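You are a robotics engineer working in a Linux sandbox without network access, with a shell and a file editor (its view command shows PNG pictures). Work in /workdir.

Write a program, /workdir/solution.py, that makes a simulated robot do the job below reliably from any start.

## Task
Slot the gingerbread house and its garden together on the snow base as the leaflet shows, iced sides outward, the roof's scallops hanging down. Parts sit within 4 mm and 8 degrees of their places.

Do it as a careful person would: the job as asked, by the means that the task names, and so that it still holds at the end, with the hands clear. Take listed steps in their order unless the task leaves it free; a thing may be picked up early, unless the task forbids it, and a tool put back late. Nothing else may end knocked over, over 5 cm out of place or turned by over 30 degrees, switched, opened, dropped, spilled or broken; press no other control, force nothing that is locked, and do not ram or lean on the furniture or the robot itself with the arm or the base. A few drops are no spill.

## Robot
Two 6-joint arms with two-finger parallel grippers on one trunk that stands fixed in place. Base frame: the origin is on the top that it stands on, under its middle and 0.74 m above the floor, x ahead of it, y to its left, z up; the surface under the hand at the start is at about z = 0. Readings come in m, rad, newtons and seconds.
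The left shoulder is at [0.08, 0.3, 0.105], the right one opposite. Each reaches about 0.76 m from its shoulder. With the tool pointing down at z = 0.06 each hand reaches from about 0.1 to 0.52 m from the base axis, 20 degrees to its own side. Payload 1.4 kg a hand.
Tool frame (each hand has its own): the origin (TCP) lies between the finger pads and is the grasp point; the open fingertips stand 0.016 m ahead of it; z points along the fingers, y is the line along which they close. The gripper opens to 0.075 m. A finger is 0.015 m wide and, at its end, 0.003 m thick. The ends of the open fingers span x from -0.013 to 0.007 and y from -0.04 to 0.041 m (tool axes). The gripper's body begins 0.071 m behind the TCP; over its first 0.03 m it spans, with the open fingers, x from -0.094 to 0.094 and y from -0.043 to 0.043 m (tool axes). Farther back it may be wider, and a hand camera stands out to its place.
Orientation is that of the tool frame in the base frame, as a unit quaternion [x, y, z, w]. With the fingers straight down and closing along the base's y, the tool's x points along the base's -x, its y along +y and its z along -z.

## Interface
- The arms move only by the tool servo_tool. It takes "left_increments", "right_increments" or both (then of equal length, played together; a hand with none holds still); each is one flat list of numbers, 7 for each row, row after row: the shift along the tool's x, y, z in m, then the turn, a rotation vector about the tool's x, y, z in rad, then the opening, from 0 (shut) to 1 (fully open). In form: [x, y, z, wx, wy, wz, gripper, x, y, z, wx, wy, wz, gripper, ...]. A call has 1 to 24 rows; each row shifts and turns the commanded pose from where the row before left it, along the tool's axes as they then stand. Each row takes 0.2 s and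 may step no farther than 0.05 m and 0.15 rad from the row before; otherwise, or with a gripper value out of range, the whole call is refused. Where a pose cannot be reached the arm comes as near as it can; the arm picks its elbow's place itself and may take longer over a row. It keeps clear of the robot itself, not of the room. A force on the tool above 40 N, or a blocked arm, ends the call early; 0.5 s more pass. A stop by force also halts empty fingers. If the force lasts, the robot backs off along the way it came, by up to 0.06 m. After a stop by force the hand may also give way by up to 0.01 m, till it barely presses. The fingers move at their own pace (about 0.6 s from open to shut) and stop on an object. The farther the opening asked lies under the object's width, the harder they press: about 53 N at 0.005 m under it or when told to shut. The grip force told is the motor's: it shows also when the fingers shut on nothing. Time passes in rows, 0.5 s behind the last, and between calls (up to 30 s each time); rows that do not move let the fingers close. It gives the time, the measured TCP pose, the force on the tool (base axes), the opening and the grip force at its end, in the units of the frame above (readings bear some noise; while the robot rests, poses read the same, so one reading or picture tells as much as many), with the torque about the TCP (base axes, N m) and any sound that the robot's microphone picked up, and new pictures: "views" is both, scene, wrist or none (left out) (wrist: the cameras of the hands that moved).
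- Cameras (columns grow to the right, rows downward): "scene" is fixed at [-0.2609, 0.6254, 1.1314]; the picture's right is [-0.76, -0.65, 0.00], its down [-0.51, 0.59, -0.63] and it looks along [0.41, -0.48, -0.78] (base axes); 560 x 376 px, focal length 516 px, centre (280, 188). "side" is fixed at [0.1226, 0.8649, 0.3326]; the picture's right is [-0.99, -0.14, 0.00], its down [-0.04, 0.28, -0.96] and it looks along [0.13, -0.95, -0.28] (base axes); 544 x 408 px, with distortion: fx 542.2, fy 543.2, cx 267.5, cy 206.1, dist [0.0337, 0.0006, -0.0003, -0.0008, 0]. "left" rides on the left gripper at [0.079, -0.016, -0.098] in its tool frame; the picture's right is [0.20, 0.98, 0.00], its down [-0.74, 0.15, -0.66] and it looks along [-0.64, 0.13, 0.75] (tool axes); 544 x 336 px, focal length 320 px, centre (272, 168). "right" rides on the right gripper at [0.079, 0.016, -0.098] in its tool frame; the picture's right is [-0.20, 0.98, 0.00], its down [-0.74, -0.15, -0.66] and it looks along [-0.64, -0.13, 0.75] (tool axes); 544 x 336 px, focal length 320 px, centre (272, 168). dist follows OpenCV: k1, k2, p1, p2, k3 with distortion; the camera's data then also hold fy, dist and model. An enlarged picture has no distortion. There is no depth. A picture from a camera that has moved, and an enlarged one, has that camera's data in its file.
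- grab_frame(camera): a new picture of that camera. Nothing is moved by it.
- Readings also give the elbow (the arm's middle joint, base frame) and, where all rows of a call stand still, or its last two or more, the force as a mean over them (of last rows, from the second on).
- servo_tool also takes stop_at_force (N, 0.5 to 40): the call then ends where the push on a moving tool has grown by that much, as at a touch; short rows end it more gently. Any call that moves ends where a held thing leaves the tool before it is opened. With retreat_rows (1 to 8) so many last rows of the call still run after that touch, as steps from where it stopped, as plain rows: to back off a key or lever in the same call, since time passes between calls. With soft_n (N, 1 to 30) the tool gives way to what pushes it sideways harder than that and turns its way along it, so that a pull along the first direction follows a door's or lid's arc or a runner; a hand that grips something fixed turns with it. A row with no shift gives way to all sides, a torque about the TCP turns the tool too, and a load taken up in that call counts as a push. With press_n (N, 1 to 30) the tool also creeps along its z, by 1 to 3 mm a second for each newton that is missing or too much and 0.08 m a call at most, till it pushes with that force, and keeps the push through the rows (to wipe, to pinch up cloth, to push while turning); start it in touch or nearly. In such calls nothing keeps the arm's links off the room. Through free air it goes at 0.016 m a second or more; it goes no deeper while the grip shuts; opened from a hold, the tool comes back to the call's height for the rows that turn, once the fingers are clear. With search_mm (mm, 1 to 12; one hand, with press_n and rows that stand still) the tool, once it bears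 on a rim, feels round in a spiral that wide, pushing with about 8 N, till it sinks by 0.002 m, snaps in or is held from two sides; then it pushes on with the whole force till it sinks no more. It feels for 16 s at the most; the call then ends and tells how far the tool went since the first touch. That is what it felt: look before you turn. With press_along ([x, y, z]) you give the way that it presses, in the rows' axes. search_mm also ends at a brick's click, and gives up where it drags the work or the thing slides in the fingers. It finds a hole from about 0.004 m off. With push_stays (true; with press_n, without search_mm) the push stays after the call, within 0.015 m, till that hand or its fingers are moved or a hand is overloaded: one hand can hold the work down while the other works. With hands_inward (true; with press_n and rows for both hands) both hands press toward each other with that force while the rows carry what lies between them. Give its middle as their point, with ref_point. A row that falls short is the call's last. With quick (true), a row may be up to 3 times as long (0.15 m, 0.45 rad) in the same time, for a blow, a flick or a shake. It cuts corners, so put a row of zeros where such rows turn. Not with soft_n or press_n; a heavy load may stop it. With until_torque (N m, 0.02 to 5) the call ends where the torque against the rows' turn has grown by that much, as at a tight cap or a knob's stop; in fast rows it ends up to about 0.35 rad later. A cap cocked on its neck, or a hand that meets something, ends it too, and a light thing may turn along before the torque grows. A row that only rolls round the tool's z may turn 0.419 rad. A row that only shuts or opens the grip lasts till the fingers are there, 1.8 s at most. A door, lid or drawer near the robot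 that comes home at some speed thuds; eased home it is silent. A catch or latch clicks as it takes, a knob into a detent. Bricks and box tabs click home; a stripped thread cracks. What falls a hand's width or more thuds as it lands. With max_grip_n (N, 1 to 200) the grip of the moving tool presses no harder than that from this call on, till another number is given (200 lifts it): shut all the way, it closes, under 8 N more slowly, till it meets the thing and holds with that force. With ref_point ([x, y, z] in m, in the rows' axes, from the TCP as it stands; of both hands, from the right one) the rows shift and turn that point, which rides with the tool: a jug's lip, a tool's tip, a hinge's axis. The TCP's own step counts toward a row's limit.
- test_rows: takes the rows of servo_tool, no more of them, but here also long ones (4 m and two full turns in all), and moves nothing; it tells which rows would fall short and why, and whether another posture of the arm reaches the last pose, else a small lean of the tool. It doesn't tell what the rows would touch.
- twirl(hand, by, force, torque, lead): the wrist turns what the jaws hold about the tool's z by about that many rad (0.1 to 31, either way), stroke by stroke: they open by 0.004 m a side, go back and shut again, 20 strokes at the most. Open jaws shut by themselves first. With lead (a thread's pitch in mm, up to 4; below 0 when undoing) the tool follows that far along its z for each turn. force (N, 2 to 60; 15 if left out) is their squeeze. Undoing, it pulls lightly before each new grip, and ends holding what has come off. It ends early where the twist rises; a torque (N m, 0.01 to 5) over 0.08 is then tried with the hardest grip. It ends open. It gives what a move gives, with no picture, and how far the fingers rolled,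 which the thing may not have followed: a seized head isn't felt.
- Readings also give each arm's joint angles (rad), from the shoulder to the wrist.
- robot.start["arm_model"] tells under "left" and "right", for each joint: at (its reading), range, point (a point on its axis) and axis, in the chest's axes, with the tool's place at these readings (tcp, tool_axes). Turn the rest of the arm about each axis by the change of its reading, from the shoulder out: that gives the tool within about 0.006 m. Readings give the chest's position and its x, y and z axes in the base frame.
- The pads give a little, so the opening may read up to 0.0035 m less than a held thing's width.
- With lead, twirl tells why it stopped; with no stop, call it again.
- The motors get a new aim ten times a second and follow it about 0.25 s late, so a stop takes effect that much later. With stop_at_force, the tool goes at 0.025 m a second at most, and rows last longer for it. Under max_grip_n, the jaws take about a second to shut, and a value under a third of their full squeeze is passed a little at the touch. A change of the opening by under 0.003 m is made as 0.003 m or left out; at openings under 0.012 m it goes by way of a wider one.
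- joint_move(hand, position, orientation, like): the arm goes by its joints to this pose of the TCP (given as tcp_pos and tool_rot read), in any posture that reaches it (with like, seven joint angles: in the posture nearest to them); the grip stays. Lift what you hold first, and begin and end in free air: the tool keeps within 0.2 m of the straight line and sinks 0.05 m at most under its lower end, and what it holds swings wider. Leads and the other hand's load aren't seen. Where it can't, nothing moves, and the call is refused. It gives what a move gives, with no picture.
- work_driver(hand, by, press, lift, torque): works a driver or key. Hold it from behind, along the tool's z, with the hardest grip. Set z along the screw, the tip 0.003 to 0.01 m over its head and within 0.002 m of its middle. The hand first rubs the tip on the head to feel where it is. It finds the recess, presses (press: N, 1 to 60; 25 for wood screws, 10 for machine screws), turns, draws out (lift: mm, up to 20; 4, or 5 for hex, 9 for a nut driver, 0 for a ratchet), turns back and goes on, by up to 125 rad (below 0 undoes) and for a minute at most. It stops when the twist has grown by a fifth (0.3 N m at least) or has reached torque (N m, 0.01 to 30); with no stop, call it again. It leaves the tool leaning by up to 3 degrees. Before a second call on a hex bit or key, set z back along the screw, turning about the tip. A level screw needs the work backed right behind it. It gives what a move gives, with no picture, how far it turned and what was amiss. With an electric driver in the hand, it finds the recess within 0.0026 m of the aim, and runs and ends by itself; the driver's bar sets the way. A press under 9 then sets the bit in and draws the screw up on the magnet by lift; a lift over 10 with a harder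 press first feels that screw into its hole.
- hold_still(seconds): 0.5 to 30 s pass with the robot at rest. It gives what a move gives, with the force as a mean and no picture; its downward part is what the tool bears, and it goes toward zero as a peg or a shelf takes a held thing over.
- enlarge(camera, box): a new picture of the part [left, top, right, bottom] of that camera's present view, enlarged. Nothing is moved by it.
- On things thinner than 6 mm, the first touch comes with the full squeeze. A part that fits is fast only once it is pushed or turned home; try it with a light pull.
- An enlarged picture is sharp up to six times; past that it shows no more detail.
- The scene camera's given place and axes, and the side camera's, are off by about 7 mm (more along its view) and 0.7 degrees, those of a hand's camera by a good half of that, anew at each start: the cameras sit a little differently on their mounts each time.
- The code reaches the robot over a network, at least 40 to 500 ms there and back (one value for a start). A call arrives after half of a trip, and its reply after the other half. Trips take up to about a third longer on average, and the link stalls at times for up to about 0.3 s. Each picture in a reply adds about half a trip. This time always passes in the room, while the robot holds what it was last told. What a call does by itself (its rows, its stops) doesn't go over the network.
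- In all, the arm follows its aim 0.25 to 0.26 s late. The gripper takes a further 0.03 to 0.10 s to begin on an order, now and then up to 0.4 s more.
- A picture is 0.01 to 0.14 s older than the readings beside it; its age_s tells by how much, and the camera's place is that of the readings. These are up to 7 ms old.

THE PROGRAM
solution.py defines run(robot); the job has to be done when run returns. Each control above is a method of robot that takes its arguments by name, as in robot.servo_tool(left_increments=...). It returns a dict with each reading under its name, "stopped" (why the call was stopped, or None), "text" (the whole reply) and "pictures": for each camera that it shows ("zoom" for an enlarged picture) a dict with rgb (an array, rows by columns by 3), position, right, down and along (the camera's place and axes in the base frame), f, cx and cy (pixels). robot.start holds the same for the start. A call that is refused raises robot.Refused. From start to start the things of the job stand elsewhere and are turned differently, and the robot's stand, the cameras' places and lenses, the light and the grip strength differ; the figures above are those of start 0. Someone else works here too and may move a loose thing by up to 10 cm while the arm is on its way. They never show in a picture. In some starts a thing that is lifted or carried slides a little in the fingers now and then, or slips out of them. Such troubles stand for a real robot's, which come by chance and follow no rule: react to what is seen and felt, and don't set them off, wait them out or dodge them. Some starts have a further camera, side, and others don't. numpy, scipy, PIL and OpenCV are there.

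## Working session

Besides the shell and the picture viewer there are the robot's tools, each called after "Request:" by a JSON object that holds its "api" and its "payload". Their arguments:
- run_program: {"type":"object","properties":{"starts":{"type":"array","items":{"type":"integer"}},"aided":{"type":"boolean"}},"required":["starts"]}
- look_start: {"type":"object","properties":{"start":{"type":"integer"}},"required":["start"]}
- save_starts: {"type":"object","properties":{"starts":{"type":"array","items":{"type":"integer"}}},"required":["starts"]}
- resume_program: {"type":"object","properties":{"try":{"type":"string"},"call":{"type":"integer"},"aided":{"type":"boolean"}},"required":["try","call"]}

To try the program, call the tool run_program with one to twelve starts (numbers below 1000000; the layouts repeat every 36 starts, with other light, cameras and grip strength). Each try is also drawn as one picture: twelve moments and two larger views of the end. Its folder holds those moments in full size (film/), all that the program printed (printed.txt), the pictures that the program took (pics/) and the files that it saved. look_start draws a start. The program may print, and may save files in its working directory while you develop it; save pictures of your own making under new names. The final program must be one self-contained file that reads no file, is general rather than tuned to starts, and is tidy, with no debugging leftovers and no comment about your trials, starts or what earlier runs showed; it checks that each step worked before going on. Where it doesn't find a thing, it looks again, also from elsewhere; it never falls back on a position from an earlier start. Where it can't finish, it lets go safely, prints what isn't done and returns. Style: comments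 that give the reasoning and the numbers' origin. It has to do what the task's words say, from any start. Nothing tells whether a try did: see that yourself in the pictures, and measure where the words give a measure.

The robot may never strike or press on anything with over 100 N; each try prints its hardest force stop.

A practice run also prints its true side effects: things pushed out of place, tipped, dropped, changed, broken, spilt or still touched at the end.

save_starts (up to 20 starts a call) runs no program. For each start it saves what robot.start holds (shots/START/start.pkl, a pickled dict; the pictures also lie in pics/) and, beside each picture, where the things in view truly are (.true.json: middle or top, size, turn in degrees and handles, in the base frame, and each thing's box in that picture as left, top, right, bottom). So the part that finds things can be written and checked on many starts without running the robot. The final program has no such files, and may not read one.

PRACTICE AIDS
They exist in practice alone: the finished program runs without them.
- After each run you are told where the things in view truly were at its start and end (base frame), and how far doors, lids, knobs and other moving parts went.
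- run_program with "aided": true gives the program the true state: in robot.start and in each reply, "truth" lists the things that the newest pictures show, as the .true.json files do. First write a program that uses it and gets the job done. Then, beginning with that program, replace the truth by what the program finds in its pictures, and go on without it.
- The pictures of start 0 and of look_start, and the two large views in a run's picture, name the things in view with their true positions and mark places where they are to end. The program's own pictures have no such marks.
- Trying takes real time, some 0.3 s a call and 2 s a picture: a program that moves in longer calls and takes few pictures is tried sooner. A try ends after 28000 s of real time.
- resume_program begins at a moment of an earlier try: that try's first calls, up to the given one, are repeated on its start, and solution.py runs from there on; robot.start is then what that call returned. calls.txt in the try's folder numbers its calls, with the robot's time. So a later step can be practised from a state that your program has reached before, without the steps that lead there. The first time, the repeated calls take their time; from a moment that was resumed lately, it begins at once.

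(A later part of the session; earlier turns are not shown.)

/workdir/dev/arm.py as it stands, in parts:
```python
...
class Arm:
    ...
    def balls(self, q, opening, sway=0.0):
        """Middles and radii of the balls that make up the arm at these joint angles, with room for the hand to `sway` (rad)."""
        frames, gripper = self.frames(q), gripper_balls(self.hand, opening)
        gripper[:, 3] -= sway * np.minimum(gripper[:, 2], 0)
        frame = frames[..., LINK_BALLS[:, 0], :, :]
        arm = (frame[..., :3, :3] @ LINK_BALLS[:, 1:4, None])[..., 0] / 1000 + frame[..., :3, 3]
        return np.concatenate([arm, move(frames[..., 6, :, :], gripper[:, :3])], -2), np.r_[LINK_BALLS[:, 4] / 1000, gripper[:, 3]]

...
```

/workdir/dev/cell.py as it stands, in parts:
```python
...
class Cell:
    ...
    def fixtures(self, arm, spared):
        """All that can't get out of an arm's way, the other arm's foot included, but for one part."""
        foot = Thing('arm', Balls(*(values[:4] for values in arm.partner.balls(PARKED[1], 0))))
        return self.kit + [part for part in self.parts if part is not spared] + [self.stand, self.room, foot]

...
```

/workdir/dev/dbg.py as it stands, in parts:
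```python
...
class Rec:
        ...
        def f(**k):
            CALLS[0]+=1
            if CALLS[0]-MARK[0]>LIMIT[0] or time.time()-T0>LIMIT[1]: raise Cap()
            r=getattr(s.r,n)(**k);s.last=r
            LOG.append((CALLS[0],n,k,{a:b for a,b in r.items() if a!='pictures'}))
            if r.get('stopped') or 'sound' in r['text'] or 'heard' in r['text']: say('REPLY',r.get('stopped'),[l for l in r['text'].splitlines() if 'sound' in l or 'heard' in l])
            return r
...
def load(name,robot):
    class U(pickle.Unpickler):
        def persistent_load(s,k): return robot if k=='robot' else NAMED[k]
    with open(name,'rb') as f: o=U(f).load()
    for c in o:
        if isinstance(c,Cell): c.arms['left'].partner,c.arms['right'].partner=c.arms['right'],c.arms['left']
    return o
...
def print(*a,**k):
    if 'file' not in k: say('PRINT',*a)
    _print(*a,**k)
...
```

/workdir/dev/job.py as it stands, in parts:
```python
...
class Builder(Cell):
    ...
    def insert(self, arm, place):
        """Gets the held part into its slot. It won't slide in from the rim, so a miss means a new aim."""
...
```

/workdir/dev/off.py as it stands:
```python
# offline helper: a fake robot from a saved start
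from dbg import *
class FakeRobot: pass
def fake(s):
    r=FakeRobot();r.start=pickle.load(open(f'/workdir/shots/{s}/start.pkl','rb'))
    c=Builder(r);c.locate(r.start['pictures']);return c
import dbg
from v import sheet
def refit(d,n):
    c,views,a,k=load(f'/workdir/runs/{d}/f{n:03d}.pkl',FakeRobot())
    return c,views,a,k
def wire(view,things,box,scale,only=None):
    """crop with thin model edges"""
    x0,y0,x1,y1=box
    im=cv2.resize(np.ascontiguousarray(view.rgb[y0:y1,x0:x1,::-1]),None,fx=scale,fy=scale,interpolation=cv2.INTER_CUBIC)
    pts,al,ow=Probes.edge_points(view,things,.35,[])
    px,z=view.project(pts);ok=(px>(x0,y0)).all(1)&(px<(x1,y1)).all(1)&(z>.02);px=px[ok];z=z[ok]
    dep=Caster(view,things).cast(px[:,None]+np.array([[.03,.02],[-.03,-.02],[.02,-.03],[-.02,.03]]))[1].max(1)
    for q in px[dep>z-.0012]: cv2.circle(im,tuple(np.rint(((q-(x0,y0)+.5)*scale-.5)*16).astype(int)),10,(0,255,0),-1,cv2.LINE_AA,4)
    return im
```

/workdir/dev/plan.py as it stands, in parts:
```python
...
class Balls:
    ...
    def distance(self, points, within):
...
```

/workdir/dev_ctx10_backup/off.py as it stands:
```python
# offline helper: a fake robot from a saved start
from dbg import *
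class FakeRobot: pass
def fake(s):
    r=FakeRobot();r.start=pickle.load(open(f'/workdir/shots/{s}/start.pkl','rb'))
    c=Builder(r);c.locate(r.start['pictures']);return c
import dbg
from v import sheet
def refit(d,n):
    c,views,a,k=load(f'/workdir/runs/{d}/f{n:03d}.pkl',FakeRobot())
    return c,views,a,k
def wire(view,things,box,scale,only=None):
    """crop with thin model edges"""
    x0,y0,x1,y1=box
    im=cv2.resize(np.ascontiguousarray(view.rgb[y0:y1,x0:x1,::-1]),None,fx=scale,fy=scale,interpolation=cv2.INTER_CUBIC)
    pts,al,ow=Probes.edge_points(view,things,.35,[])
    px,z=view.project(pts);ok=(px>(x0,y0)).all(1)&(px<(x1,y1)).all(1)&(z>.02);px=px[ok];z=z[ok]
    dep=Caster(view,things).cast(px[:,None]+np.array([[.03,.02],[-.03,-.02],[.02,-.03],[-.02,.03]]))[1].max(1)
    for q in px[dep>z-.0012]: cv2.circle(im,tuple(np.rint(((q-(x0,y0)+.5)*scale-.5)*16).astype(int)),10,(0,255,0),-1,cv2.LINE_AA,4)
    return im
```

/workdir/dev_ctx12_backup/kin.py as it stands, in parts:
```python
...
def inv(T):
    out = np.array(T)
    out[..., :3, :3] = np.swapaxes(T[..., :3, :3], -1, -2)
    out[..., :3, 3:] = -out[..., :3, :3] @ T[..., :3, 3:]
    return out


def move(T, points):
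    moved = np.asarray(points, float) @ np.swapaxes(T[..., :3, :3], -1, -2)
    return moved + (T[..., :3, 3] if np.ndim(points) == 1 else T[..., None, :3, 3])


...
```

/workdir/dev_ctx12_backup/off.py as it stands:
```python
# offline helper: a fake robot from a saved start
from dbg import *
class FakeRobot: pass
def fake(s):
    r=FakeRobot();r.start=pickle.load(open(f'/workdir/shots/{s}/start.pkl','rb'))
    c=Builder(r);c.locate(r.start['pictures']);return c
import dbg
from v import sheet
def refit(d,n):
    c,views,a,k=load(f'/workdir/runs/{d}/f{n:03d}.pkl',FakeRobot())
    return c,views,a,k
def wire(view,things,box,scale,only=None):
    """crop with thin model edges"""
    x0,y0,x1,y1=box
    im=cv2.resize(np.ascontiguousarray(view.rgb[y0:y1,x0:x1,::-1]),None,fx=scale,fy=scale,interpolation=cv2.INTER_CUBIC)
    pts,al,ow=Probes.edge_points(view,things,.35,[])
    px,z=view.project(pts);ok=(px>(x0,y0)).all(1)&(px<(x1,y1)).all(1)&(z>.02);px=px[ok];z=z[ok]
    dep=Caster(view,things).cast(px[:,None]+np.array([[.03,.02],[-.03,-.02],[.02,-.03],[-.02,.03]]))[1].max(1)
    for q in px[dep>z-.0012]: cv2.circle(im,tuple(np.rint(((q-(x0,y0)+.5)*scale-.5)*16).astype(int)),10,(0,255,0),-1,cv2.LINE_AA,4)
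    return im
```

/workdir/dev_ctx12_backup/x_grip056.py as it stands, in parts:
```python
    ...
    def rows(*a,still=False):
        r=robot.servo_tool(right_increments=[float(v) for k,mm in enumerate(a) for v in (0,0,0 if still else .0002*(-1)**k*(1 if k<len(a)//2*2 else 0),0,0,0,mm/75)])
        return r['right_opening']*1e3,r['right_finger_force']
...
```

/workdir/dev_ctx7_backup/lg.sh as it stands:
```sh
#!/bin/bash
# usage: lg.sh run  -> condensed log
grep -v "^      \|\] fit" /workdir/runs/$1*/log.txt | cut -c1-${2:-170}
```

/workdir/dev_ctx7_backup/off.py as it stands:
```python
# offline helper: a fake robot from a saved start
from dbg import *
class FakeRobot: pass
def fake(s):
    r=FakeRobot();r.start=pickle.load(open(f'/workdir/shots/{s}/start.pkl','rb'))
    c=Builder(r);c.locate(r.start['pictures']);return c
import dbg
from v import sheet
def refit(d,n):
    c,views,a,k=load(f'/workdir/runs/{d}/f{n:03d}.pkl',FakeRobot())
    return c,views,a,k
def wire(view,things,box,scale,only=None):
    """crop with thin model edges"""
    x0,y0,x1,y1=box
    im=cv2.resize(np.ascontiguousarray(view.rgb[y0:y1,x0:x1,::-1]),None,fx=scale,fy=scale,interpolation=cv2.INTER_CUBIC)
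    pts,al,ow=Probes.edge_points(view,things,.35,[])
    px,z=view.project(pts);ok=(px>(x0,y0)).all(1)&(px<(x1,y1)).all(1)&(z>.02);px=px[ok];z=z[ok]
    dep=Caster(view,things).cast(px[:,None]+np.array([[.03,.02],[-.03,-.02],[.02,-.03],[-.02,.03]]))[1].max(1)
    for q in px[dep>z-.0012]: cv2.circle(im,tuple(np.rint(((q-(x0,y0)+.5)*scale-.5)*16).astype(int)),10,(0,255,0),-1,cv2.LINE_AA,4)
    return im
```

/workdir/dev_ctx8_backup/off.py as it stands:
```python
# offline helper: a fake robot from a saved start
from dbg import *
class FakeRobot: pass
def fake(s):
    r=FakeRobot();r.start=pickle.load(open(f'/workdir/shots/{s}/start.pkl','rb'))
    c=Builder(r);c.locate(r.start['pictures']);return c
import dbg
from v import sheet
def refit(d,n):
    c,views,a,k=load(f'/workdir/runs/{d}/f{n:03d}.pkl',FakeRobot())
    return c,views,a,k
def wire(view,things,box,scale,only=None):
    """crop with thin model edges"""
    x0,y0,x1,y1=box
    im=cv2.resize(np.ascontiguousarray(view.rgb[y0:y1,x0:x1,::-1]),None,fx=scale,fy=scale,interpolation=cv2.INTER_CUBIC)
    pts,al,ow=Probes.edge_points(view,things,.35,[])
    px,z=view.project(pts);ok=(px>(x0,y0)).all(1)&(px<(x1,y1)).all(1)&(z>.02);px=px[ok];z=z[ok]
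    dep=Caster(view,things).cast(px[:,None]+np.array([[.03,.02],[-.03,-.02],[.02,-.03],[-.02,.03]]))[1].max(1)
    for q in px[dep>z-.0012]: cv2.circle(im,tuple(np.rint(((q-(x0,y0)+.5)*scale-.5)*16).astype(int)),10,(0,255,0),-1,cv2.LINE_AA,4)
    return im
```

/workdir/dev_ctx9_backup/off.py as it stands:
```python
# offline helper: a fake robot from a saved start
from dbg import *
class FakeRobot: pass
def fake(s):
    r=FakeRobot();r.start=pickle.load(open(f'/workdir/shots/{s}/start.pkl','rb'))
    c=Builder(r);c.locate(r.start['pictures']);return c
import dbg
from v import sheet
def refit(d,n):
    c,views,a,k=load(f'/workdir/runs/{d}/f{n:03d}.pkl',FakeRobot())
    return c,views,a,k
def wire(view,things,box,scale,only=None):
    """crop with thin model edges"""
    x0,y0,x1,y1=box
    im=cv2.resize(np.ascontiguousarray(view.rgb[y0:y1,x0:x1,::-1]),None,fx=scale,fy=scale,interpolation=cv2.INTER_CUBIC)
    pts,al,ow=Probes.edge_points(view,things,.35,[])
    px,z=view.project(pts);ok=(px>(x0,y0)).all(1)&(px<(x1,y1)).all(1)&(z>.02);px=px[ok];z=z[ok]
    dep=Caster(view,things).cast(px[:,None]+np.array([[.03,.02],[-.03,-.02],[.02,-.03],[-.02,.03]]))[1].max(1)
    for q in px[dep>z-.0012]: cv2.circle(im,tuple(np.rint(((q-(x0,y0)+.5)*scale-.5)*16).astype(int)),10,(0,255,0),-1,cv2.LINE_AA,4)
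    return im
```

Request:
{"api": "run_program", "payload": {"starts": [3,8,10,11,12,13]}}

```text
start 3: the program ran to its end; ended at 1485 s after 961 calls; force stops 0; side effects: gb drop1 is still touched; picture: runs/058_start3/film.png
truly, at the start (base frame, m): gingerbread side wall middle [0.24, 0.3, 0.047], turned -90.0 degrees; gingerbread side wall middle [0.31, 0.3, 0.047], turned -90.0 degrees; gingerbread door gable middle [0.4, -0.15, 0.071], turned -90.0 degrees; gingerbread window gable middle [0.475, -0.15, 0.071], turned -90.0 degrees; gingerbread roof panel middle [0.39, 0.3, 0.045], turned -90.0 degrees; gingerbread roof panel middle [0.465, 0.3, 0.045], turned -90.0 degrees; gingerbread ridge strip middle [0.3, 0.442, 0.026], turned -90.0 degrees; gingerbread chimney middle [0.368, -0.173, 0.027], turned 64.0 degrees; gumdrop middle [0.331, -0.242, 0.02], turned 91.0 degrees; peppermint stick middle [0.385, -0.295, 0.042], turned -90.0 degrees; gingerbread fence middle [0.24, -0.105, 0.03], turned -90.0 degrees; gumdrop middle [0.295, -0.331, 0.02], turned -34.0 degrees; peppermint stick middle [0.455, -0.295, 0.042], turned -90.0 degrees; gingerbread fence middle [0.24, -0.195, 0.03], turned -90.0 degrees; gingerbread fir tree middle [0.32, -0.105, 0.05], turned -90.0 degrees; gingerbread man middle [0.32, -0.19, 0.047], turned -90.0 degrees
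truly, at the end (base frame, m): gingerbread side wall middle [0.394, 0.12, 0.052], turned -180.0 degrees; gingerbread side wall middle [0.394, 0.03, 0.052], turned 0.0 degrees; gingerbread door gable middle [0.342, 0.076, 0.086], turned -90.0 degrees; gingerbread window gable middle [0.446, 0.076, 0.086], turned 90.0 degrees; gingerbread roof panel middle [0.394, 0.117, 0.106], turned -180.0 degrees; gingerbread roof panel middle [0.394, 0.035, 0.106], turned 0.0 degrees; gingerbread ridge strip middle [0.394, 0.076, 0.14], turned -90.0 degrees; gingerbread chimney middle [0.368, -0.173, 0.027], turned 64.0 degrees; gumdrop middle [0.331, -0.242, 0.02], turned 91.0 degrees; peppermint stick middle [0.385, -0.295, 0.042], turned -90.0 degrees; gingerbread fence middle [0.24, -0.105, 0.03], turned -90.0 degrees; gumdrop middle [0.42, 0.077, 0.171], turned 59.0 degrees; peppermint stick middle [0.455, -0.295, 0.042], turned -90.0 degrees; gingerbread fence middle [0.24, -0.195, 0.03], turned -90.0 degrees; gingerbread fir tree middle [0.32, -0.105, 0.05], turned -90.0 degrees; gingerbread man middle [0.32, -0.19, 0.047], turned -90.0 degrees
CAP

start 8: the program ran to its end; ended at 2061 s after 1128 calls; force stops 0; side effects: none; picture: runs/058_start8/film.png
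truly, at the start (base frame, m): gingerbread side wall middle [0.24, 0.25, 0.047], turned -90.0 degrees; gingerbread side wall middle [0.31, 0.25, 0.047], turned -90.0 degrees; gingerbread door gable middle [0.4, -0.2, 0.071], turned -90.0 degrees; gingerbread window gable middle [0.475, -0.2, 0.071], turned -90.0 degrees; gingerbread roof panel middle [0.39, 0.25, 0.045], turned -90.0 degrees; gingerbread roof panel middle [0.465, 0.25, 0.045], turned -90.0 degrees; gingerbread ridge strip middle [0.3, 0.392, 0.026], turned -90.0 degrees; gingerbread chimney middle [0.352, -0.333, 0.027], turned -174.0 degrees; gumdrop middle [0.27, -0.346, 0.02], turned 71.0 degrees; peppermint stick middle [0.385, -0.345, 0.042], turned -90.0 degrees; gingerbread fence middle [0.24, -0.155, 0.03], turned -90.0 degrees; gumdrop middle [0.213, -0.317, 0.02], turned -94.0 degrees; peppermint stick middle [0.455, -0.345, 0.042], turned -90.0 degrees; gingerbread fence middle [0.24, -0.245, 0.03], turned -90.0 degrees; gingerbread fir tree middle [0.32, -0.155, 0.05], turned -90.0 degrees; gingerbread man middle [0.32, -0.24, 0.047], turned -90.0 degrees
truly, at the end (base frame, m): gingerbread side wall middle [0.394, -0.019, 0.052], turned 0.0 degrees; gingerbread side wall middle [0.394, 0.071, 0.052], turned -180.0 degrees; gingerbread door gable middle [0.342, 0.026, 0.086], turned -90.0 degrees; gingerbread window gable middle [0.446, 0.026, 0.086], turned 90.0 degrees; gingerbread roof panel middle [0.394, 0.067, 0.106], turned -180.0 degrees; gingerbread roof panel middle [0.394, -0.015, 0.106], turned 0.0 degrees; gingerbread ridge strip middle [0.393, 0.027, 0.14], turned -90.0 degrees; gingerbread chimney middle [0.393, 0.027, 0.159], turned -180.0 degrees; gumdrop middle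 [0.362, 0.026, 0.152], turned -76.0 degrees; peppermint stick middle [0.302, 0.05, 0.047], turned -16.0 degrees; gingerbread fence middle [0.238, -0.035, 0.035], turned -90.0 degrees; gumdrop middle [0.424, 0.026, 0.152], turned -39.0 degrees; peppermint stick middle [0.302, -0.002, 0.047], turned 165.0 degrees; gingerbread fence middle [0.238, 0.084, 0.035], turned -90.0 degrees; gingerbread fir tree middle [0.288, 0.097, 0.055], turned -90.0 degrees; gingerbread man middle [0.287, -0.048, 0.052], turned -90.0 degrees
left fence: the hand is held up
right fence: no free way
The house and its garden stand.

start 10: the program ran to its end; ended at 2699 s after 1421 calls; force stops 0; side effects: none; picture: runs/058_start10/film.png
truly, at the start (base frame, m): gingerbread side wall middle [0.24, 0.25, 0.047], turned -90.0 degrees; gingerbread side wall middle [0.31, 0.25, 0.047], turned -90.0 degrees; gingerbread door gable middle [0.4, -0.2, 0.071], turned -90.0 degrees; gingerbread window gable middle [0.475, -0.2, 0.071], turned -90.0 degrees; gingerbread roof panel middle [0.39, 0.25, 0.045], turned -90.0 degrees; gingerbread roof panel middle [0.465, 0.25, 0.045], turned -90.0 degrees; gingerbread ridge strip middle [0.3, 0.392, 0.026], turned -90.0 degrees; gingerbread chimney middle [0.373, -0.315, 0.027], turned -102.0 degrees; gumdrop middle [0.358, -0.27, 0.02], turned -3.0 degrees; peppermint stick middle [0.385, -0.345, 0.042], turned -90.0 degrees; gingerbread fence middle [0.24, -0.155, 0.03], turned -90.0 degrees; gumdrop middle [0.376, -0.378, 0.02], turned 3.0 degrees; peppermint stick middle [0.455, -0.345, 0.042], turned -90.0 degrees; gingerbread fence middle [0.24, -0.245, 0.03], turned -90.0 degrees; gingerbread fir tree middle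 [0.32, -0.155, 0.05], turned -90.0 degrees; gingerbread man middle [0.32, -0.24, 0.047], turned -90.0 degrees
truly, at the end (base frame, m): gingerbread side wall middle [0.394, -0.02, 0.052], turned 0.0 degrees; gingerbread side wall middle [0.394, 0.07, 0.052], turned -180.0 degrees; gingerbread door gable middle [0.342, 0.025, 0.086], turned -90.0 degrees; gingerbread window gable middle [0.446, 0.026, 0.086], turned 90.0 degrees; gingerbread roof panel middle [0.394, -0.015, 0.106], turned 0.0 degrees; gingerbread roof panel middle [0.392, 0.066, 0.106], turned -180.0 degrees; gingerbread ridge strip middle [0.394, 0.026, 0.14], turned -90.0 degrees; gingerbread chimney middle [0.394, 0.026, 0.159], turned -180.0 degrees; gumdrop middle [0.425, 0.027, 0.152], turned 11.0 degrees; peppermint stick middle [0.301, 0.05, 0.047], turned -15.0 degrees; gingerbread fence middle [0.238, 0.085, 0.035], turned -90.0 degrees; gumdrop middle [0.363, 0.026, 0.152], turned -143.0 degrees; peppermint stick middle [0.302, -0.001, 0.047], turned 179.0 degrees; gingerbread fence middle [0.238, -0.035, 0.035], turned -90.0 degrees; gingerbread fir tree middle [0.288, 0.097, 0.055], turned -90.0 degrees; gingerbread man middle [0.287, -0.048, 0.052], turned -90.0 degrees
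left roof: the hand is held up
left roof: the hand is held up
left roof: the hand is held up
back gumdrop: the hand is held up
back gumdrop: the gumdrop is not where it should be
The house and its garden stand.

start 11: the program ran to its end; ended at 2046 s after 1265 calls; force stops 0; side effects: none; picture: runs/058_start11/film.png
truly, at the start (base frame, m): gingerbread side wall middle [0.24, 0.25, 0.047], turned -90.0 degrees; gingerbread side wall middle [0.31, 0.25, 0.047], turned -90.0 degrees; gingerbread door gable middle [0.4, -0.2, 0.071], turned -90.0 degrees; gingerbread window gable middle [0.475, -0.2, 0.071], turned -90.0 degrees; gingerbread roof panel middle [0.39, 0.25, 0.045], turned -90.0 degrees; gingerbread roof panel middle [0.465, 0.25, 0.045], turned -90.0 degrees; gingerbread ridge strip middle [0.3, 0.392, 0.026], turned -90.0 degrees; gingerbread chimney middle [0.405, -0.424, 0.01], turned 173.0 degrees; gumdrop middle [0.486, -0.404, 0.011], turned -45.0 degrees; peppermint stick middle [0.385, -0.345, 0.042], turned -90.0 degrees; gingerbread fence middle [0.24, -0.155, 0.03], turned -90.0 degrees; gumdrop middle [0.271, -0.27, 0.02], turned 141.0 degrees; peppermint stick middle [0.455, -0.345, 0.042], turned -90.0 degrees; gingerbread fence middle [0.24, -0.245, 0.03], turned -90.0 degrees; gingerbread fir tree middle [0.32, -0.155, 0.05], turned -90.0 degrees; gingerbread man middle [0.32, -0.24, 0.047], turned -90.0 degrees
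truly, at the end (base frame, m): gingerbread side wall middle [0.395, -0.02, 0.052], turned 0.0 degrees; gingerbread side wall middle [0.394, 0.07, 0.052], turned -180.0 degrees; gingerbread door gable middle [0.342, 0.026, 0.086], turned -90.0 degrees; gingerbread window gable middle [0.446, 0.026, 0.086], turned 90.0 degrees; gingerbread roof panel middle [0.393, 0.067, 0.106], turned -180.0 degrees; gingerbread roof panel middle [0.394, -0.015, 0.106], turned 0.0 degrees; gingerbread ridge strip middle [0.394, 0.026, 0.14], turned -90.0 degrees; gingerbread chimney middle [0.394, 0.025, 0.159], turned 0.0 degrees; gumdrop middle [0.363, 0.026, 0.152], turned -18.0 degrees; peppermint stick middle [0.301, 0.05, 0.047], turned -15.0 degrees; gingerbread fence middle [0.238, 0.084, 0.035], turned -89.0 degrees; gumdrop middle [0.425, 0.026, 0.152], turned 31.0 degrees; peppermint stick middle [0.302, -0.001, 0.047], turned 180.0 degrees; gingerbread fence middle [0.238, -0.035, 0.035], turned -90.0 degrees; gingerbread fir tree middle [0.288, 0.096, 0.055], turned -90.0 degrees; gingerbread man middle [0.288, -0.048, 0.052], turned -90.0 degrees
right fence: no free way
right fence: no free way
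The house and its garden stand.

start 12: the program ran to its end; ended at 1857 s after 1155 calls; force stops 0; side effects: none; picture: runs/058_start12/film.png
truly, at the start (base frame, m): gingerbread side wall middle [0.24, 0.25, 0.047], turned -90.0 degrees; gingerbread side wall middle [0.31, 0.25, 0.047], turned -90.0 degrees; gingerbread door gable middle [0.4, -0.2, 0.071], turned -90.0 degrees; gingerbread window gable middle [0.475, -0.2, 0.071], turned -90.0 degrees; gingerbread roof panel middle [0.39, 0.25, 0.045], turned -90.0 degrees; gingerbread roof panel middle [0.465, 0.25, 0.045], turned -90.0 degrees; gingerbread ridge strip middle [0.3, 0.392, 0.026], turned -90.0 degrees; gingerbread chimney middle [0.281, -0.342, 0.027], turned -105.0 degrees; gumdrop middle [0.471, -0.39, 0.02], turned -65.0 degrees; peppermint stick middle [0.385, -0.345, 0.042], turned -90.0 degrees; gingerbread fence middle [0.24, -0.155, 0.03], turned -90.0 degrees; gumdrop middle [0.319, -0.344, 0.02], turned 156.0 degrees; peppermint stick middle [0.455, -0.345, 0.042], turned -90.0 degrees; gingerbread fence middle [0.24, -0.245, 0.03], turned -90.0 degrees; gingerbread fir tree middle [0.32, -0.155, 0.05], turned -90.0 degrees; gingerbread man middle [0.32, -0.24, 0.047], turned -90.0 degrees
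truly, at the end (base frame, m): gingerbread side wall middle [0.395, -0.02, 0.052], turned 0.0 degrees; gingerbread side wall middle [0.395, 0.07, 0.052], turned -180.0 degrees; gingerbread door gable middle [0.343, 0.026, 0.086], turned -90.0 degrees; gingerbread window gable middle [0.447, 0.026, 0.086], turned 90.0 degrees; gingerbread roof panel middle [0.394, 0.067, 0.106], turned -180.0 degrees; gingerbread roof panel middle [0.394, -0.015, 0.106], turned 0.0 degrees; gingerbread ridge strip middle [0.397, 0.026, 0.14], turned -90.0 degrees; gingerbread chimney middle [0.396, 0.026, 0.159], turned -180.0 degrees; gumdrop middle [0.366, 0.026, 0.152], turned 132.0 degrees; peppermint stick middle [0.302, 0.051, 0.047], turned -1.0 degrees; gingerbread fence middle [0.238, 0.084, 0.035], turned -90.0 degrees; gumdrop middle [0.428, 0.027, 0.152], turned 124.0 degrees; peppermint stick middle [0.302, -0.001, 0.047], turned 179.0 degrees; gingerbread fence middle [0.238, -0.035, 0.035], turned -90.0 degrees; gingerbread fir tree middle [0.288, 0.096, 0.055], turned -90.0 degrees; gingerbread man middle [0.288, -0.047, 0.052], turned -90.0 degrees
The house and its garden stand.

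start 13: the program ran to its end; ended at 3044 s after 1290 calls; force stops 0; side effects: gb ridge broken; picture: runs/058_start13/film.png
truly, at the start (base frame, m): gingerbread side wall middle [0.24, 0.25, 0.047], turned -90.0 degrees; gingerbread side wall middle [0.31, 0.25, 0.047], turned -90.0 degrees; gingerbread door gable middle [0.4, -0.2, 0.071], turned -90.0 degrees; gingerbread window gable middle [0.475, -0.2, 0.071], turned -90.0 degrees; gingerbread roof panel middle [0.39, 0.25, 0.045], turned -90.0 degrees; gingerbread roof panel middle [0.465, 0.25, 0.045], turned -90.0 degrees; gingerbread ridge strip middle [0.3, 0.392, 0.026], turned -90.0 degrees; gingerbread chimney middle [0.179, -0.217, 0.01], turned 176.0 degrees; gumdrop middle [0.303, -0.301, 0.02], turned 26.0 degrees; peppermint stick middle [0.385, -0.345, 0.042], turned -90.0 degrees; gingerbread fence middle [0.24, -0.155, 0.03], turned -90.0 degrees; gumdrop middle [0.489, -0.304, 0.02], turned 13.0 degrees; peppermint stick middle [0.455, -0.345, 0.042], turned -90.0 degrees; gingerbread fence middle [0.24, -0.245, 0.03], turned -90.0 degrees; gingerbread fir tree middle [0.32, -0.155, 0.05], turned -90.0 degrees; gingerbread man middle [0.32, -0.24, 0.047], turned -90.0 degrees
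truly, at the end (base frame, m): gingerbread side wall middle [0.394, -0.019, 0.052], turned 0.0 degrees; gingerbread side wall middle [0.394, 0.071, 0.052], turned -180.0 degrees; gingerbread door gable middle [0.342, 0.026, 0.086], turned -90.0 degrees; gingerbread window gable middle [0.446, 0.026, 0.086], turned 90.0 degrees; gingerbread roof panel middle [0.395, 0.067, 0.106], turned -180.0 degrees; gingerbread roof panel middle [0.394, -0.015, 0.106], turned 0.0 degrees; gingerbread ridge strip middle [7.45, 0.25, -60.733], turned -90.0 degrees; gingerbread chimney middle [0.167, -0.281, 0.01], turned 1.0 degrees; gumdrop middle [0.303, -0.301, 0.02], turned 26.0 degrees; peppermint stick middle [0.302, 0.051, 0.047], turned -15.0 degrees; gingerbread fence middle [0.237, 0.085, 0.035], turned -90.0 degrees; gumdrop middle [0.489, -0.304, 0.02], turned 13.0 degrees; peppermint stick middle [0.302, -0.001, 0.047], turned 180.0 degrees; gingerbread fence middle [0.237, -0.035, 0.035], turned -90.0 degrees; gingerbread fir tree middle [0.288, 0.096, 0.055], turned -90.0 degrees; gingerbread man middle [0.287, -0.047, 0.052], turned -90.0 degrees
ridge: the ridge is not where it should be
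ridge: no part was found that a hand can take there
ridge: no part was found that a hand can take there
ridge: no part was found that a hand can take there
ridge: no part was found that a hand can take there
Not done: ridge, back gumdrop, front gumdrop, chimney
```

```bash
cd /workdir; cat dev/lg.sh; grep -n '=====' runs/058_start13/log.txt | head -9 | tr '\n' ' '; awk '/===== ridge/{f=1} f' runs/058_start13/log.txt | grep -v -E '^ +(wall|door|window|roof) ' | head -24 | cut -c1-210
```

```text
#!/bin/bash
# usage: lg.sh rundir from to [extra grep -v pattern] -> condensed log between calls
awk -F'[][ ]' -v a=${2:-0} -v b=${3:-99999} '/^\[[0-9]/{n=$2} n>=a&&n<=b' /workdir/runs/$1*/log.txt | grep -v "^      \|\] fit\|CHECKP\|! next_leg\|> fill\|> deliver${4:+\|$4}" | sed -E 's/ +/ /g; s/\[ /[/g; s/ \]/]/g; s/ EMPTY//; s/^\[([0-9]+) [0-9]+\]/\1/' | cut -c1-150
14:[41 80] ===== left wall 68:[107 307] ===== right wall 103:[151 398] ===== window gable 202:[272 669] ===== door gable 271:[346 813] ===== left roof 348:[467 1095] ===== right roof 394:[521 1197] ===== ridge 510:[688 1774] ===== left stick 544:[745 1868] ===== right stick [521 1197] ===== ridge
[521 1197] CHECKPOINT 06 call 521
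[521 1198]   > next_leg (0) ridge EMPTY left [300. 392.  19.] [0. 0. 0.] -> ridge [395.   25.  133.3] [0. 0. 0.] grasp [-6.5  0.  18.3] [180.  30. 180.] w36
[526 1210] fit 84 0.6s x1 share 0.82 | left f320 0.93 d[ 0.4  0.1 -0.2  0.9  1.5 -1.1]
      ridge 0.82 at [300.4 392.1  18.9] [-0.1 -0.1 -0. ] sd [0.4 0.1 0.2 4.1 2.4 2.1]
[526 1210]   settle (0) [-0.4  1.1  0.5  0.6 -8.9 -1.1] (0.002, 3)
[526 1210]   > approach (5) left tcp [280.3 391.   59.8] [180.   29.6 179.9] open 49.8 F0.0 
[528 1213] fit 85 0.3s x1 share 0.75 | left f320 0.88 d[-1.   0.7 -0.5 -0.8 -3.4 -1.2]
      ridge 0.75 at [299.9 392.1  18.9] [-0.1  0.   0.1] sd [0.3 0.1 0.2 4.  2.  2. ]
[529 1214]   settle (1) [ 0.3 -0.  -0.1 -0.2 -2.   4.5] (0.0012,)
[530 1216] REPLY None ['heard: crash']
[530 1216]   > pinch (1) left tcp [293.9 391.8  37.4] [-179.6   30.  -179.6] open 36.3 F0.0 0.00
[532 1218]   > pinch (1) left tcp [293.9 391.8  37.3] [-179.6   30.  -179.6] open 35.4 F0.0 0.00
[534 1220]   > pinch (1) left tcp [293.9 391.8  37.3] [-179.6   30.  -179.6] open 35.4 F0.2 0.20
[536 1222]   > pinch (1) left tcp [294.  391.9  37.4] [-179.6   30.  -179.6] open 35.4 F0.1 0.10
[538 1224]   > pinch (1) left tcp [294.  391.9  37.4] [-179.6   30.  -179.6] open 34.2 F0.1 0.10
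[540 1225]   > pinch (1) left tcp [293.9 391.8  37.5] [-179.6   29.9 -179.6] open 34.2 F0.0 0.00
[541 1226]   ! take Lost ['ridge'] 
[543 1228] PRINT ridge: the ridge is not where it should be
[546 1233] fit 86 0.1s x1 share 0.00 | left f320 0.54 d[ 0.2 -0.3 -0.   2.6 -0.5  0. ]
[550 1242] fit 87 0.1s x1 share 0.00 | left f320 0.37 d[-0.1 -0.1 -0.2  0.3 -0.5 -0.5]
[550 1244]   > spot (0) ridge 0.31 [321.7 342.8  17.4] [  0.   0. -50.]
[553 1248] fit 88 0.1s x1 share 0.00 | left f320 0.58 d[ 0.3  0.4 -0.1 -0.4  1.8  0.7]
[556 1252] fit 89 0.1s x1 share 0.00 | left f320 0.52 d[-0.2 -0.4  0.   0.4  0.2 -0.5]
```

```bash
cd /workdir; awk '/===== back gumdrop/{f=1} f' runs/058_start3/log.txt | grep -E '> |!|MISS|JUMP|REPLY|PRINT' | grep -v -E '> (spot|likeness|pinch|find)' | cut -c1-170 | head -60
```

```text
[631 1396]   > next_leg (0) back gumdrop EMPTY right [ 294.7 -381.3    9.2] [  0.  -0. 103.] -> rest [ 245. -340.    9.] [ 0.  0. 45.] grasp [-0.  0. 25.] [180.   0. 180.
[638 1412]   > approach (7) right tcp [ 295.2 -381.2   55.7] [179.9   0.2 -77. ] open 31.2 F0.0 
[642 1417]   > take (4) right tcp [ 293.6 -380.6   33.6] [179.6   0.3 -77. ] open 15.9 F12.7 
[643 1418]   > lift (1) right tcp [ 292.5 -381.4   45.9] [179.4   0.  -77. ] open 15.9 F13.1 
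[650 1436]   > look (3) r tips [-3.2 -0.8 11.9 -3.2 -0.8 11.9] rot [-0.   0.7 -0.2] F13.3 f[-0.3 -1.1  1.5] 0.61
[650 1436]   > bring (7) r tips [-3.2 -0.8 11.9 -3.2 -0.8 11.9] rot [-0.   0.7 -0.2] F13.3 f[-0.3 -1.1  1.5] 
[656 1441]   > look (3) r tips [-0.7 -0.9  6.8 -0.7 -0.9  6.8] rot [-0.3  0.2 -0.1] F12.9 f[ 1.2  0.7 -0.9] 0.61
[667 1454]   > look (3) r tips [3.7 0.7 5.9 3.7 0.7 5.9] rot [ 0.1 -0.7 -0.2] F13.5 f[0.2 0.7 0. ] 0.61
[668 1456]   > dip (1) r tips [-0.5 -0.1 -0.9 -0.5 -0.1 -0.9] rot [-0.3  1.7 -0.2] F13.2 f[-3.4 -0.1  3.2] 
[671 1460]   > look (3) r tips [-0.4 -0.1 -0.8 -0.4 -0.1 -0.8] rot [-0.3  1.6 -0.2] F13.2 f[-3.4 -0.1  3.2] 0.51
[671 1460]   > insert (21) r tips [-0.4 -0.1 -0.8 -0.4 -0.1 -0.8] rot [-0.3  1.6 -0.2] F13.2 f[-3.4 -0.1  3.2] True
[671 1460]   > deliver (28) r tips [-0.4 -0.1 -0.8 -0.4 -0.1 -0.8] rot [-0.3  1.6 -0.2] F13.2 f[-3.4 -0.1  3.2] rest
[673 1475]   > next_leg (0) back gumdrop EMPTY right [ 245. -340.    9.] [ 0.  0. 45.] -> back gumdrop [426.   25.  141.3] [0. 0. 0.] grasp [ 0.   9.2 21.2] [-180.  -45. 
[682 1494]   > approach (9) right tcp [ 227.5 -319.9   47.8] [-177.4  -43.7  -47. ] open 30.7 F0.0 
[691 1502]   > take (9) right tcp [ 240.  -331.3   31.5] [-178.5  -43.6  -46.1] open 16.4 F2.5 
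[692 1503] SLIDEMISS 5.2 right gumdrop [-0.4  0.5 -1.8]
[692 1503]   > lift (1) right tcp [ 241.7 -328.8   49.8] [-174.8  -42.9  -48.4] open 16.4 F2.6 
[700 1522] SEATJUMP 120 [  1.6  -0.2  -1.5   0.3 -77.8  -0.2] share 0.50
[700 1522]   > look (3) r tips [-3.6 -3.9 40.4 -3.6 -3.9 40.4] rot [3.3 3.6 0.1] F2.5 f[-2.4 -6.4 -1.3] 0.50
[700 1522]   > bring (8) r tips [-3.6 -3.9 40.4 -3.6 -3.9 40.4] rot [3.3 3.6 0.1] F2.5 f[-2.4 -6.4 -1.3] 
[701 1525] SLIDEMISS 7.4 right gumdrop [0.  3.4 2. ]
[708 1530]   > look (3) r tips [-2.  -1.4 24.5 -2.  -1.4 24.5] rot [ 1.2 -0.2  0.1] F2.6 f[ 0.6  2.2 -0.3] 0.65
[721 1546]   > look (3) r tips [-2.1 -2.6 29.4 -2.1 -2.6 29.4] rot [ 2.  -0.3 -0.1] F3.0 f[1.9 3.  0.6] 0.64
[732 1561]   > dip (1) r tips [-2.1 -1.8 24.  -2.1 -1.8 24. ] rot [ 1.5  0.2 -0. ] F3.1 f[ 0.6 -1.2  0. ] 
[735 1564]   > look (3) r tips [-2.  -1.5 24.3 -2.  -1.5 24.3] rot [1.5 0.  0.1] F3.1 f[ 0.6 -1.2  0. ] 0.63
[736 1565] SLIDEMISS 10.2 right gumdrop [1.2 1.8 1.8]
[743 1571]   > look (3) r tips [-1.5 -1.7 29.4 -1.5 -1.7 29.4] rot [ 2.  -0.6  0.1] F2.5 f[1.  5.7 1.2] 0.52
[751 1585]   > look (3) r tips [-2.7 -4.3 34.5 -2.7 -4.3 34.5] rot [ 2.1 -0.6 -0.2] F3.0 f[0.7 4.  1.1] 0.36
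[753 1590]   > dip (1) r tips [-2.  -2.8 23.8 -2.  -2.8 23.8] rot [ 1.2 -0.1 -0.1] F3.2 f[-0.8 -2.   0.7] 
[756 1593]   > look (3) r tips [-1.7 -2.7 24.8 -1.7 -2.7 24.8] rot [ 1.  -0.8 -0.1] F3.2 f[-0.8 -2.   0.7] 0.54
[757 1595] SLIDEMISS 13.7 right gumdrop [-0.9 -3.7 -1.1]
[764 1602]   > look (3) r tips [-2.  -0.9 29.9 -2.  -0.9 29.9] rot [ 2.2 -0.3  0.4] F2.5 f[1.4 6.1 0.5] 0.53
[777 1618]   > look (3) r tips [-2.6 -3.3 37.2 -2.6 -3.3 37.2] rot [ 2.7 -0.8 -0. ] F3.4 f[ 0.   1.8 -1. ] 0.42
[788 1634]   > dip (1) r tips [-2.3 -2.3 21.8 -2.3 -2.3 21.8] rot [ 0.9  0.3 -0. ] F2.6 f[-0.3 -2.6 -1.1] 
[791 1637]   > look (3) r tips [-2.6 -2.2 22.9 -2.6 -2.2 22.9] rot [0.9 0.3 0.2] F2.6 f[-0.3 -2.6 -1.1] 0.63
[792 1638] SLIDEMISS 8.5 right gumdrop [1.  3.3 2. ]
[799 1644]   > look (3) r tips [-2.2 -1.5 26.6 -2.2 -1.5 26.6] rot [ 1.7 -0.2  0.1] F2.7 f[1.6 4.2 0.2] 0.62
[808 1655]   > look (3) r tips [-3.  -4.4 37.  -3.  -4.4 37. ] rot [ 2.2 -0.8 -0.1] F2.9 f[0.4 1.  0.2] 0.47
[809 1657]   > dip (1) r tips [-2.3 -2.9 24.1 -2.3 -2.9 24.1] rot [ 0.9 -0.  -0.1] F2.5 f[0.  0.1 1. ] 
[812 1659]   > look (3) r tips [-2.1 -2.6 23.5 -2.1 -2.6 23.5] rot [1.  0.1 0.1] F2.5 f[0.  0.1 1. ] 0.63
[813 1661] SLIDEMISS 12.5 right gumdrop [-1.4 -4.8 -1.7]
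[813 1661]   > insert (113) r tips [-1.5 -1.5 32.2 -1.5 -1.5 32.2] rot [ 1.7 -0.4 -0. ] F2.7 f[-1.4 -4.8 -1.7] False
[823 1686]   > look (3) r tips [-2.3 -5.7 28.9 -2.3 -5.7 28.9] rot [ 3.8  1.1 -0.7] F2.7 f[-5.  -2.1 -2.3] 0.62
[823 1686]   > bring (10) r tips [-2.3 -5.7 28.9 -2.3 -5.7 28.9] rot [ 3.8  1.1 -0.7] F2.7 f[-5.  -2.1 -2.3] 
[824 1688] SLIDEMISS 19.4 right gumdrop [-6.7 -2.2 -3. ]
[831 1694]   > look (3) r tips [-2.8  0.3 33.6 -2.8  0.3 33.6] rot [ 2.9 -0.4  0.3] F3.0 f[3.7 1.2 0.7] 0.57
[844 1710]   > look (3) r tips [-7.9  0.4 41.3 -7.9  0.4 41.3] rot [5.3 0.6 0.6] F2.3 f[ 3.   1.6 -0.5] 0.71
[855 1725]   > dip (1) r tips [-4.5  1.3 16.8 -4.5  1.3 16.8] rot [3.8 3.2 0.4] F2.7 f[-3.4 -1.   0.2] 
[858 1727]   > look (3) r tips [-4.5  1.6 17.2 -4.5  1.6 17.2] rot [4.5 3.4 0.4] F2.7 f[-3.4 -1.   0.2] 0.61
[859 1729] SLIDEMISS 8.1 right gumdrop [-4.  -1.9 -2.7]
[866 1737]   > look (3) r tips [-2.4  0.  18.  -2.4  0.  18. ] rot [2.1 1.3 0.1] F2.8 f[3.3 1.8 0.2] 0.31
[879 1755]   > look (3) r tips [-5.5  0.8 26.3 -5.5  0.8 26.3] rot [4.1 1.6 0.4] F3.0 f[3.6 2.3 0.3] 0.52
[890 1770]   > dip (1) r tips [-3.8  1.3 16.6 -3.8  1.3 16.6] rot [3.7 2.6 0.4] F2.6 f[-4.3 -1.5 -1.2] 
[893 1773]   > look (3) r tips [-3.8  1.4 16.9 -3.8  1.4 16.9] rot [4.  2.7 0.3] F2.6 f[-4.3 -1.5 -1.2] 0.55
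[894 1775] SLIDEMISS 8.2 right gumdrop [-3.1 -1.3 -2.8]
[901 1780]   > look (3) r tips [ 0.2  1.  25.7  0.2  1.  25.7] rot [ 2.8  0.4 -0.2] F2.8 f[7.  2.8 1.1] 0.61
[914 1795]   > look (3) r tips [-6.1  0.7 33.1 -6.1  0.7 33.1] rot [4.1 1.6 0.2] F3.2 f[-0.7  0.2 -2. ] 0.57
[925 1809]   > dip (1) r tips [-4.3  1.  18.1 -4.3  1.  18.1] rot [3.2 3.7 0. ] F3.2 f[-3.4 -0.3 -0.6] 
[928 1812]   > look (3) r tips [-4.3  0.9 17.6 -4.3  0.9 17.6] rot [ 2.9  3.6 -0. ] F3.2 f[-3.4 -0.3 -0.6] 0.58
[929 1814] SLIDEMISS 20.7 right gumdrop [ 0.4  0.1 -1.9]
```

```bash
cd /workdir; cat > /tmp/q1.py <<'E'
import pickle,sys,numpy as np
np.set_printoptions(precision=3,suppress=True,linewidth=200)
L=pickle.load(open(f'/workdir/runs/{sys.argv[1]}/calls.pkl','rb'));h=sys.argv[4]
for n,name,k,r in L:
    if int(sys.argv[2])<=n<=int(sys.argv[3]) and name=='servo_tool':
        key=list(k)[0];rows=np.reshape(k[key],(-1,7))
        print(n,key[:5],len(rows),'t%.1f'%r['t'],np.delete(r[h+'_joint angles'],2),r[h+'_tcp_pos'],r[h+'_wrist_force'],r[h+'_opening'],rows[:,6][[0,-1]]*75)
        if len(sys.argv)>5: print(r['text'][:300])
E
python3 /tmp/q1.py 058_start3 700 712 right; python3 /tmp/q1.py 058_start3 701 701 right t | tail -5; python3 /tmp/q1.py 058_start13 528 532 left;  python3 -c "
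import cv2,numpy as np
a=[cv2.imread('runs/058_start3/f%03d.jpg'%n) for n in (123,)]
cv2.imwrite('/tmp/a.jpg',a[0])"
```

```text
701 right 8 t1146.2 [ 1.14   0.707  0.948  1.218  2.368 -1.852] [0.4018, 0.0873, 0.194] [0.0, 3.4, 2.0] 0.0164 [17.05 17.05]
702 right 1 t1147.0 [ 1.138  0.707  0.967  1.204  2.372 -1.845] [0.4026, 0.0866, 0.1899] [0.2, 2.8, 0.8] 0.0164 [17.05 17.05]
703 right 1 t1147.8 [ 1.136  0.707  0.967  1.204  2.372 -1.845] [0.403, 0.086, 0.19] [-2.3, -4.6, -2.2] 0.0164 [17.05 17.05]
704 right 1 t1148.7 [ 1.136  0.707  0.965  1.204  2.372 -1.847] [0.4034, 0.0858, 0.1903] [-1.0, -3.3, -2.2] 0.0164 [17.05 17.05]
705 right 1 t1149.5 [ 1.134  0.695  0.963  1.204  2.372 -1.847] [0.4035, 0.0847, 0.196] [0.6, 2.2, -0.3] 0.0164 [17.05 17.05]
709 right 5 t1152.4 [ 1.134  0.686  0.963  1.204  2.367 -1.847] [0.4025, 0.0844, 0.2] [1.6, 5.1, 0.8] 0.0164 [17.05 17.05]
710 right 5 t1154.0 [ 1.134  0.686  0.963  1.211  2.368 -1.847] [0.4024, 0.0834, 0.1998] [-0.3, 0.9, -1.2] 0.0164 [17.05 17.05]
711 right 5 t1155.7 [ 1.136  0.686  0.962  1.211  2.372 -1.847] [0.4026, 0.0835, 0.2008] [1.7, 1.3, -1.7] 0.0164 [17.05 17.05]
712 right 5 t1157.3 [ 1.134  0.684  0.962  1.211  2.375 -1.847] [0.403, 0.0827, 0.2014] [0.3, 3.4, -0.1] 0.0164 [17.05 17.05]
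left_wrist_torque: [0.04, 0.02, 0.01]
left_opening: 0.0746
left_finger_force: 0.2
left_joint angles: [-0.311, -0.246, 0.0, 1.599, 1.367, 0.853, -1.534]
left_elbow: [0.018, 
529 left_ 1 t959.5 [-0.445 -0.333  2.485  0.496  1.367 -0.429] [0.2925, 0.3937, 0.0394] [2.0, 1.1, -0.5] 0.0498 [50. 50.]
530 left_ 2 t961.4 [-0.449 -0.337  2.487  0.496  1.363 -0.429] [0.2924, 0.3938, 0.0397] [3.3, 3.0, 0.8] 0.0363 [34.9  36.15]
531 left_ 3 t962.8 [-0.449 -0.335  2.487  0.494  1.363 -0.429] [0.2924, 0.3938, 0.0396] [-0.2, 0.0, 0.3] 0.0502 [50. 50.]
532 left_ 2 t964.2 [-0.45  -0.335  2.487  0.494  1.363 -0.429] [0.2923, 0.394, 0.0395] [-0.6, -0.7, -0.4] 0.0354 [34.9 36.3]
```

View /tmp/a.jpg

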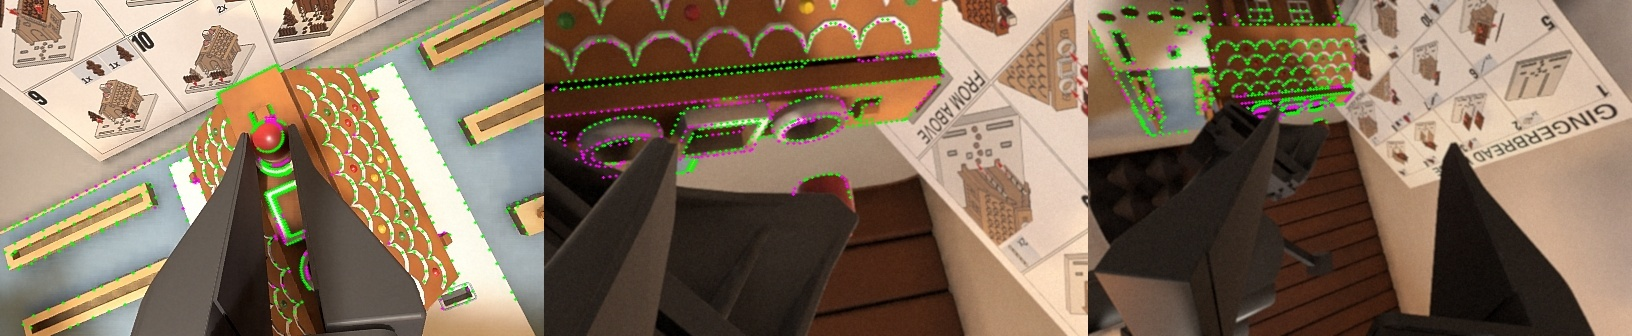

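```bash
cd /workdir; cat > /tmp/q2.py <<'E'
import sys,warnings; sys.path.insert(0,'/workdir/dev'); warnings.simplefilter('ignore')
from off import *
import pickle
np.set_printoptions(precision=3)
for n in map(int,sys.argv[2:]):
    c,views,a,k=refit(sys.argv[1],n)
    arm=[x for x in c.arms.values() if x.held]
    arm=arm[0] if arm else [x for x in c.arms.values() if x.body is views[0].mount][0]
    P,R=arm.balls(arm.q,arm.opening);O,S=arm.partner.balls(arm.partner.q,arm.partner.opening)
    D=cdist(P,O)-R[:,None]-S;i,j=np.unravel_index(D.argmin(),D.shape)
    print(n,arm.hand,'q',arm.q,'order-q',arm.order-arm.q,'F',arm.force,'partner gap %.0f'%(D.min()*1e3),i,j)
    out=[]
    for th in c.fixtures(arm,arm.held):
        g=th.shape.distance(move(inv(th.T),P[2:]),R[2:]+.03)-R[2:]
        if g.min()<.03: out.append('%s %.0f(%d)'%(th.name,g.min()*1e3,g.argmin()+2))
    hand=np.r_[15:len(R)];own=cdist(P[hand],P[:11])-R[hand,None]-R[:11]
    print('   ',out,'own %.0f'%(own.min()*1e3),np.unravel_index(own.argmin(),own.shape))
E
python3 /tmp/q2.py 058_start3 121 122 123 126 134 137 140; python3 - <<'E'
import pickle
L=pickle.load(open('/workdir/runs/058_start3/calls.pkl','rb'))
for n,name,k,r in L:
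    if n in(701,732): print([l[:260] for l in r['text'].splitlines() if not l.startswith(('left_','right_','chest'))])
E
```

```text
121 right q [ 1.134  0.695  0.964  1.204  2.371 -1.847] order-q [ 0.001  0.013 -0.     0.001  0.001  0.001] F [ 0.6  2.2 -0.3] partner gap 53 13 158
    ['roof 28(16)', 'door 24(133)', 'ridge 20(16)'] own 43 (np.int64(9), np.int64(10))
122 right q [ 1.136  0.681  0.963  1.206  2.375 -1.846] order-q [-0.     0.026  0.001  0.003  0.005 -0.   ] F [1.9 3.  0.6] partner gap 51 13 158
    ['ridge 26(16)'] own 43 (np.int64(9), np.int64(10))
123 right q [ 1.136  0.692  0.965  1.205  2.371 -1.847] order-q [-0.     0.073 -0.001  0.001  0.008  0.001] F [ 0.6 -1.2  0. ] partner gap 52 13 158
    ['roof 30(16)', 'door 25(133)', 'ridge 21(16)'] own 43 (np.int64(9), np.int64(10))
126 right q [ 1.138  0.69   0.969  1.206  2.376 -1.848] order-q [-0.     0.074 -0.003  0.003  0.004  0.001] F [-0.8 -2.   0.7] partner gap 52 13 158
    ['roof 30(16)', 'door 26(133)', 'ridge 21(16)'] own 43 (np.int64(9), np.int64(10))
134 right q [0.497 0.627 1.07  1.101 0.724 1.894] order-q [ 0.007  0.     0.005 -0.002  0.012  0.   ] F [3.7 1.2 0.7] partner gap 37 38 35
    [] own 45 (np.int64(9), np.int64(10))
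137 right q [0.5   0.657 1.057 1.125 0.75  1.893] order-q [ 0.007  0.002  0.003 -0.005  0.014  0.001] F [3.3 1.8 0.2] partner gap 43 38 35
    ['window 24(33)', 'ridge 20(33)'] own 46 (np.int64(9), np.int64(10))
140 right q [0.502 0.657 1.026 1.137 0.766 1.899] order-q [ 0.007  0.005 -0.001  0.002  0.009 -0.   ] F [7.  2.8 1.1] partner gap 40 38 35
    ['window 29(33)', 'ridge 27(34)'] own 45 (np.int64(9), np.int64(10))
['t: 1146.2', "right joints allow a turn about the tool's z of: [0.873, -0.175]", 'head pan, tilt: [0.124, 0.927]']
['t: 1186.7', "right joints allow a turn about the tool's z of: [0.698, -0.175]", 'head pan, tilt: [0.124, 0.927]']
```

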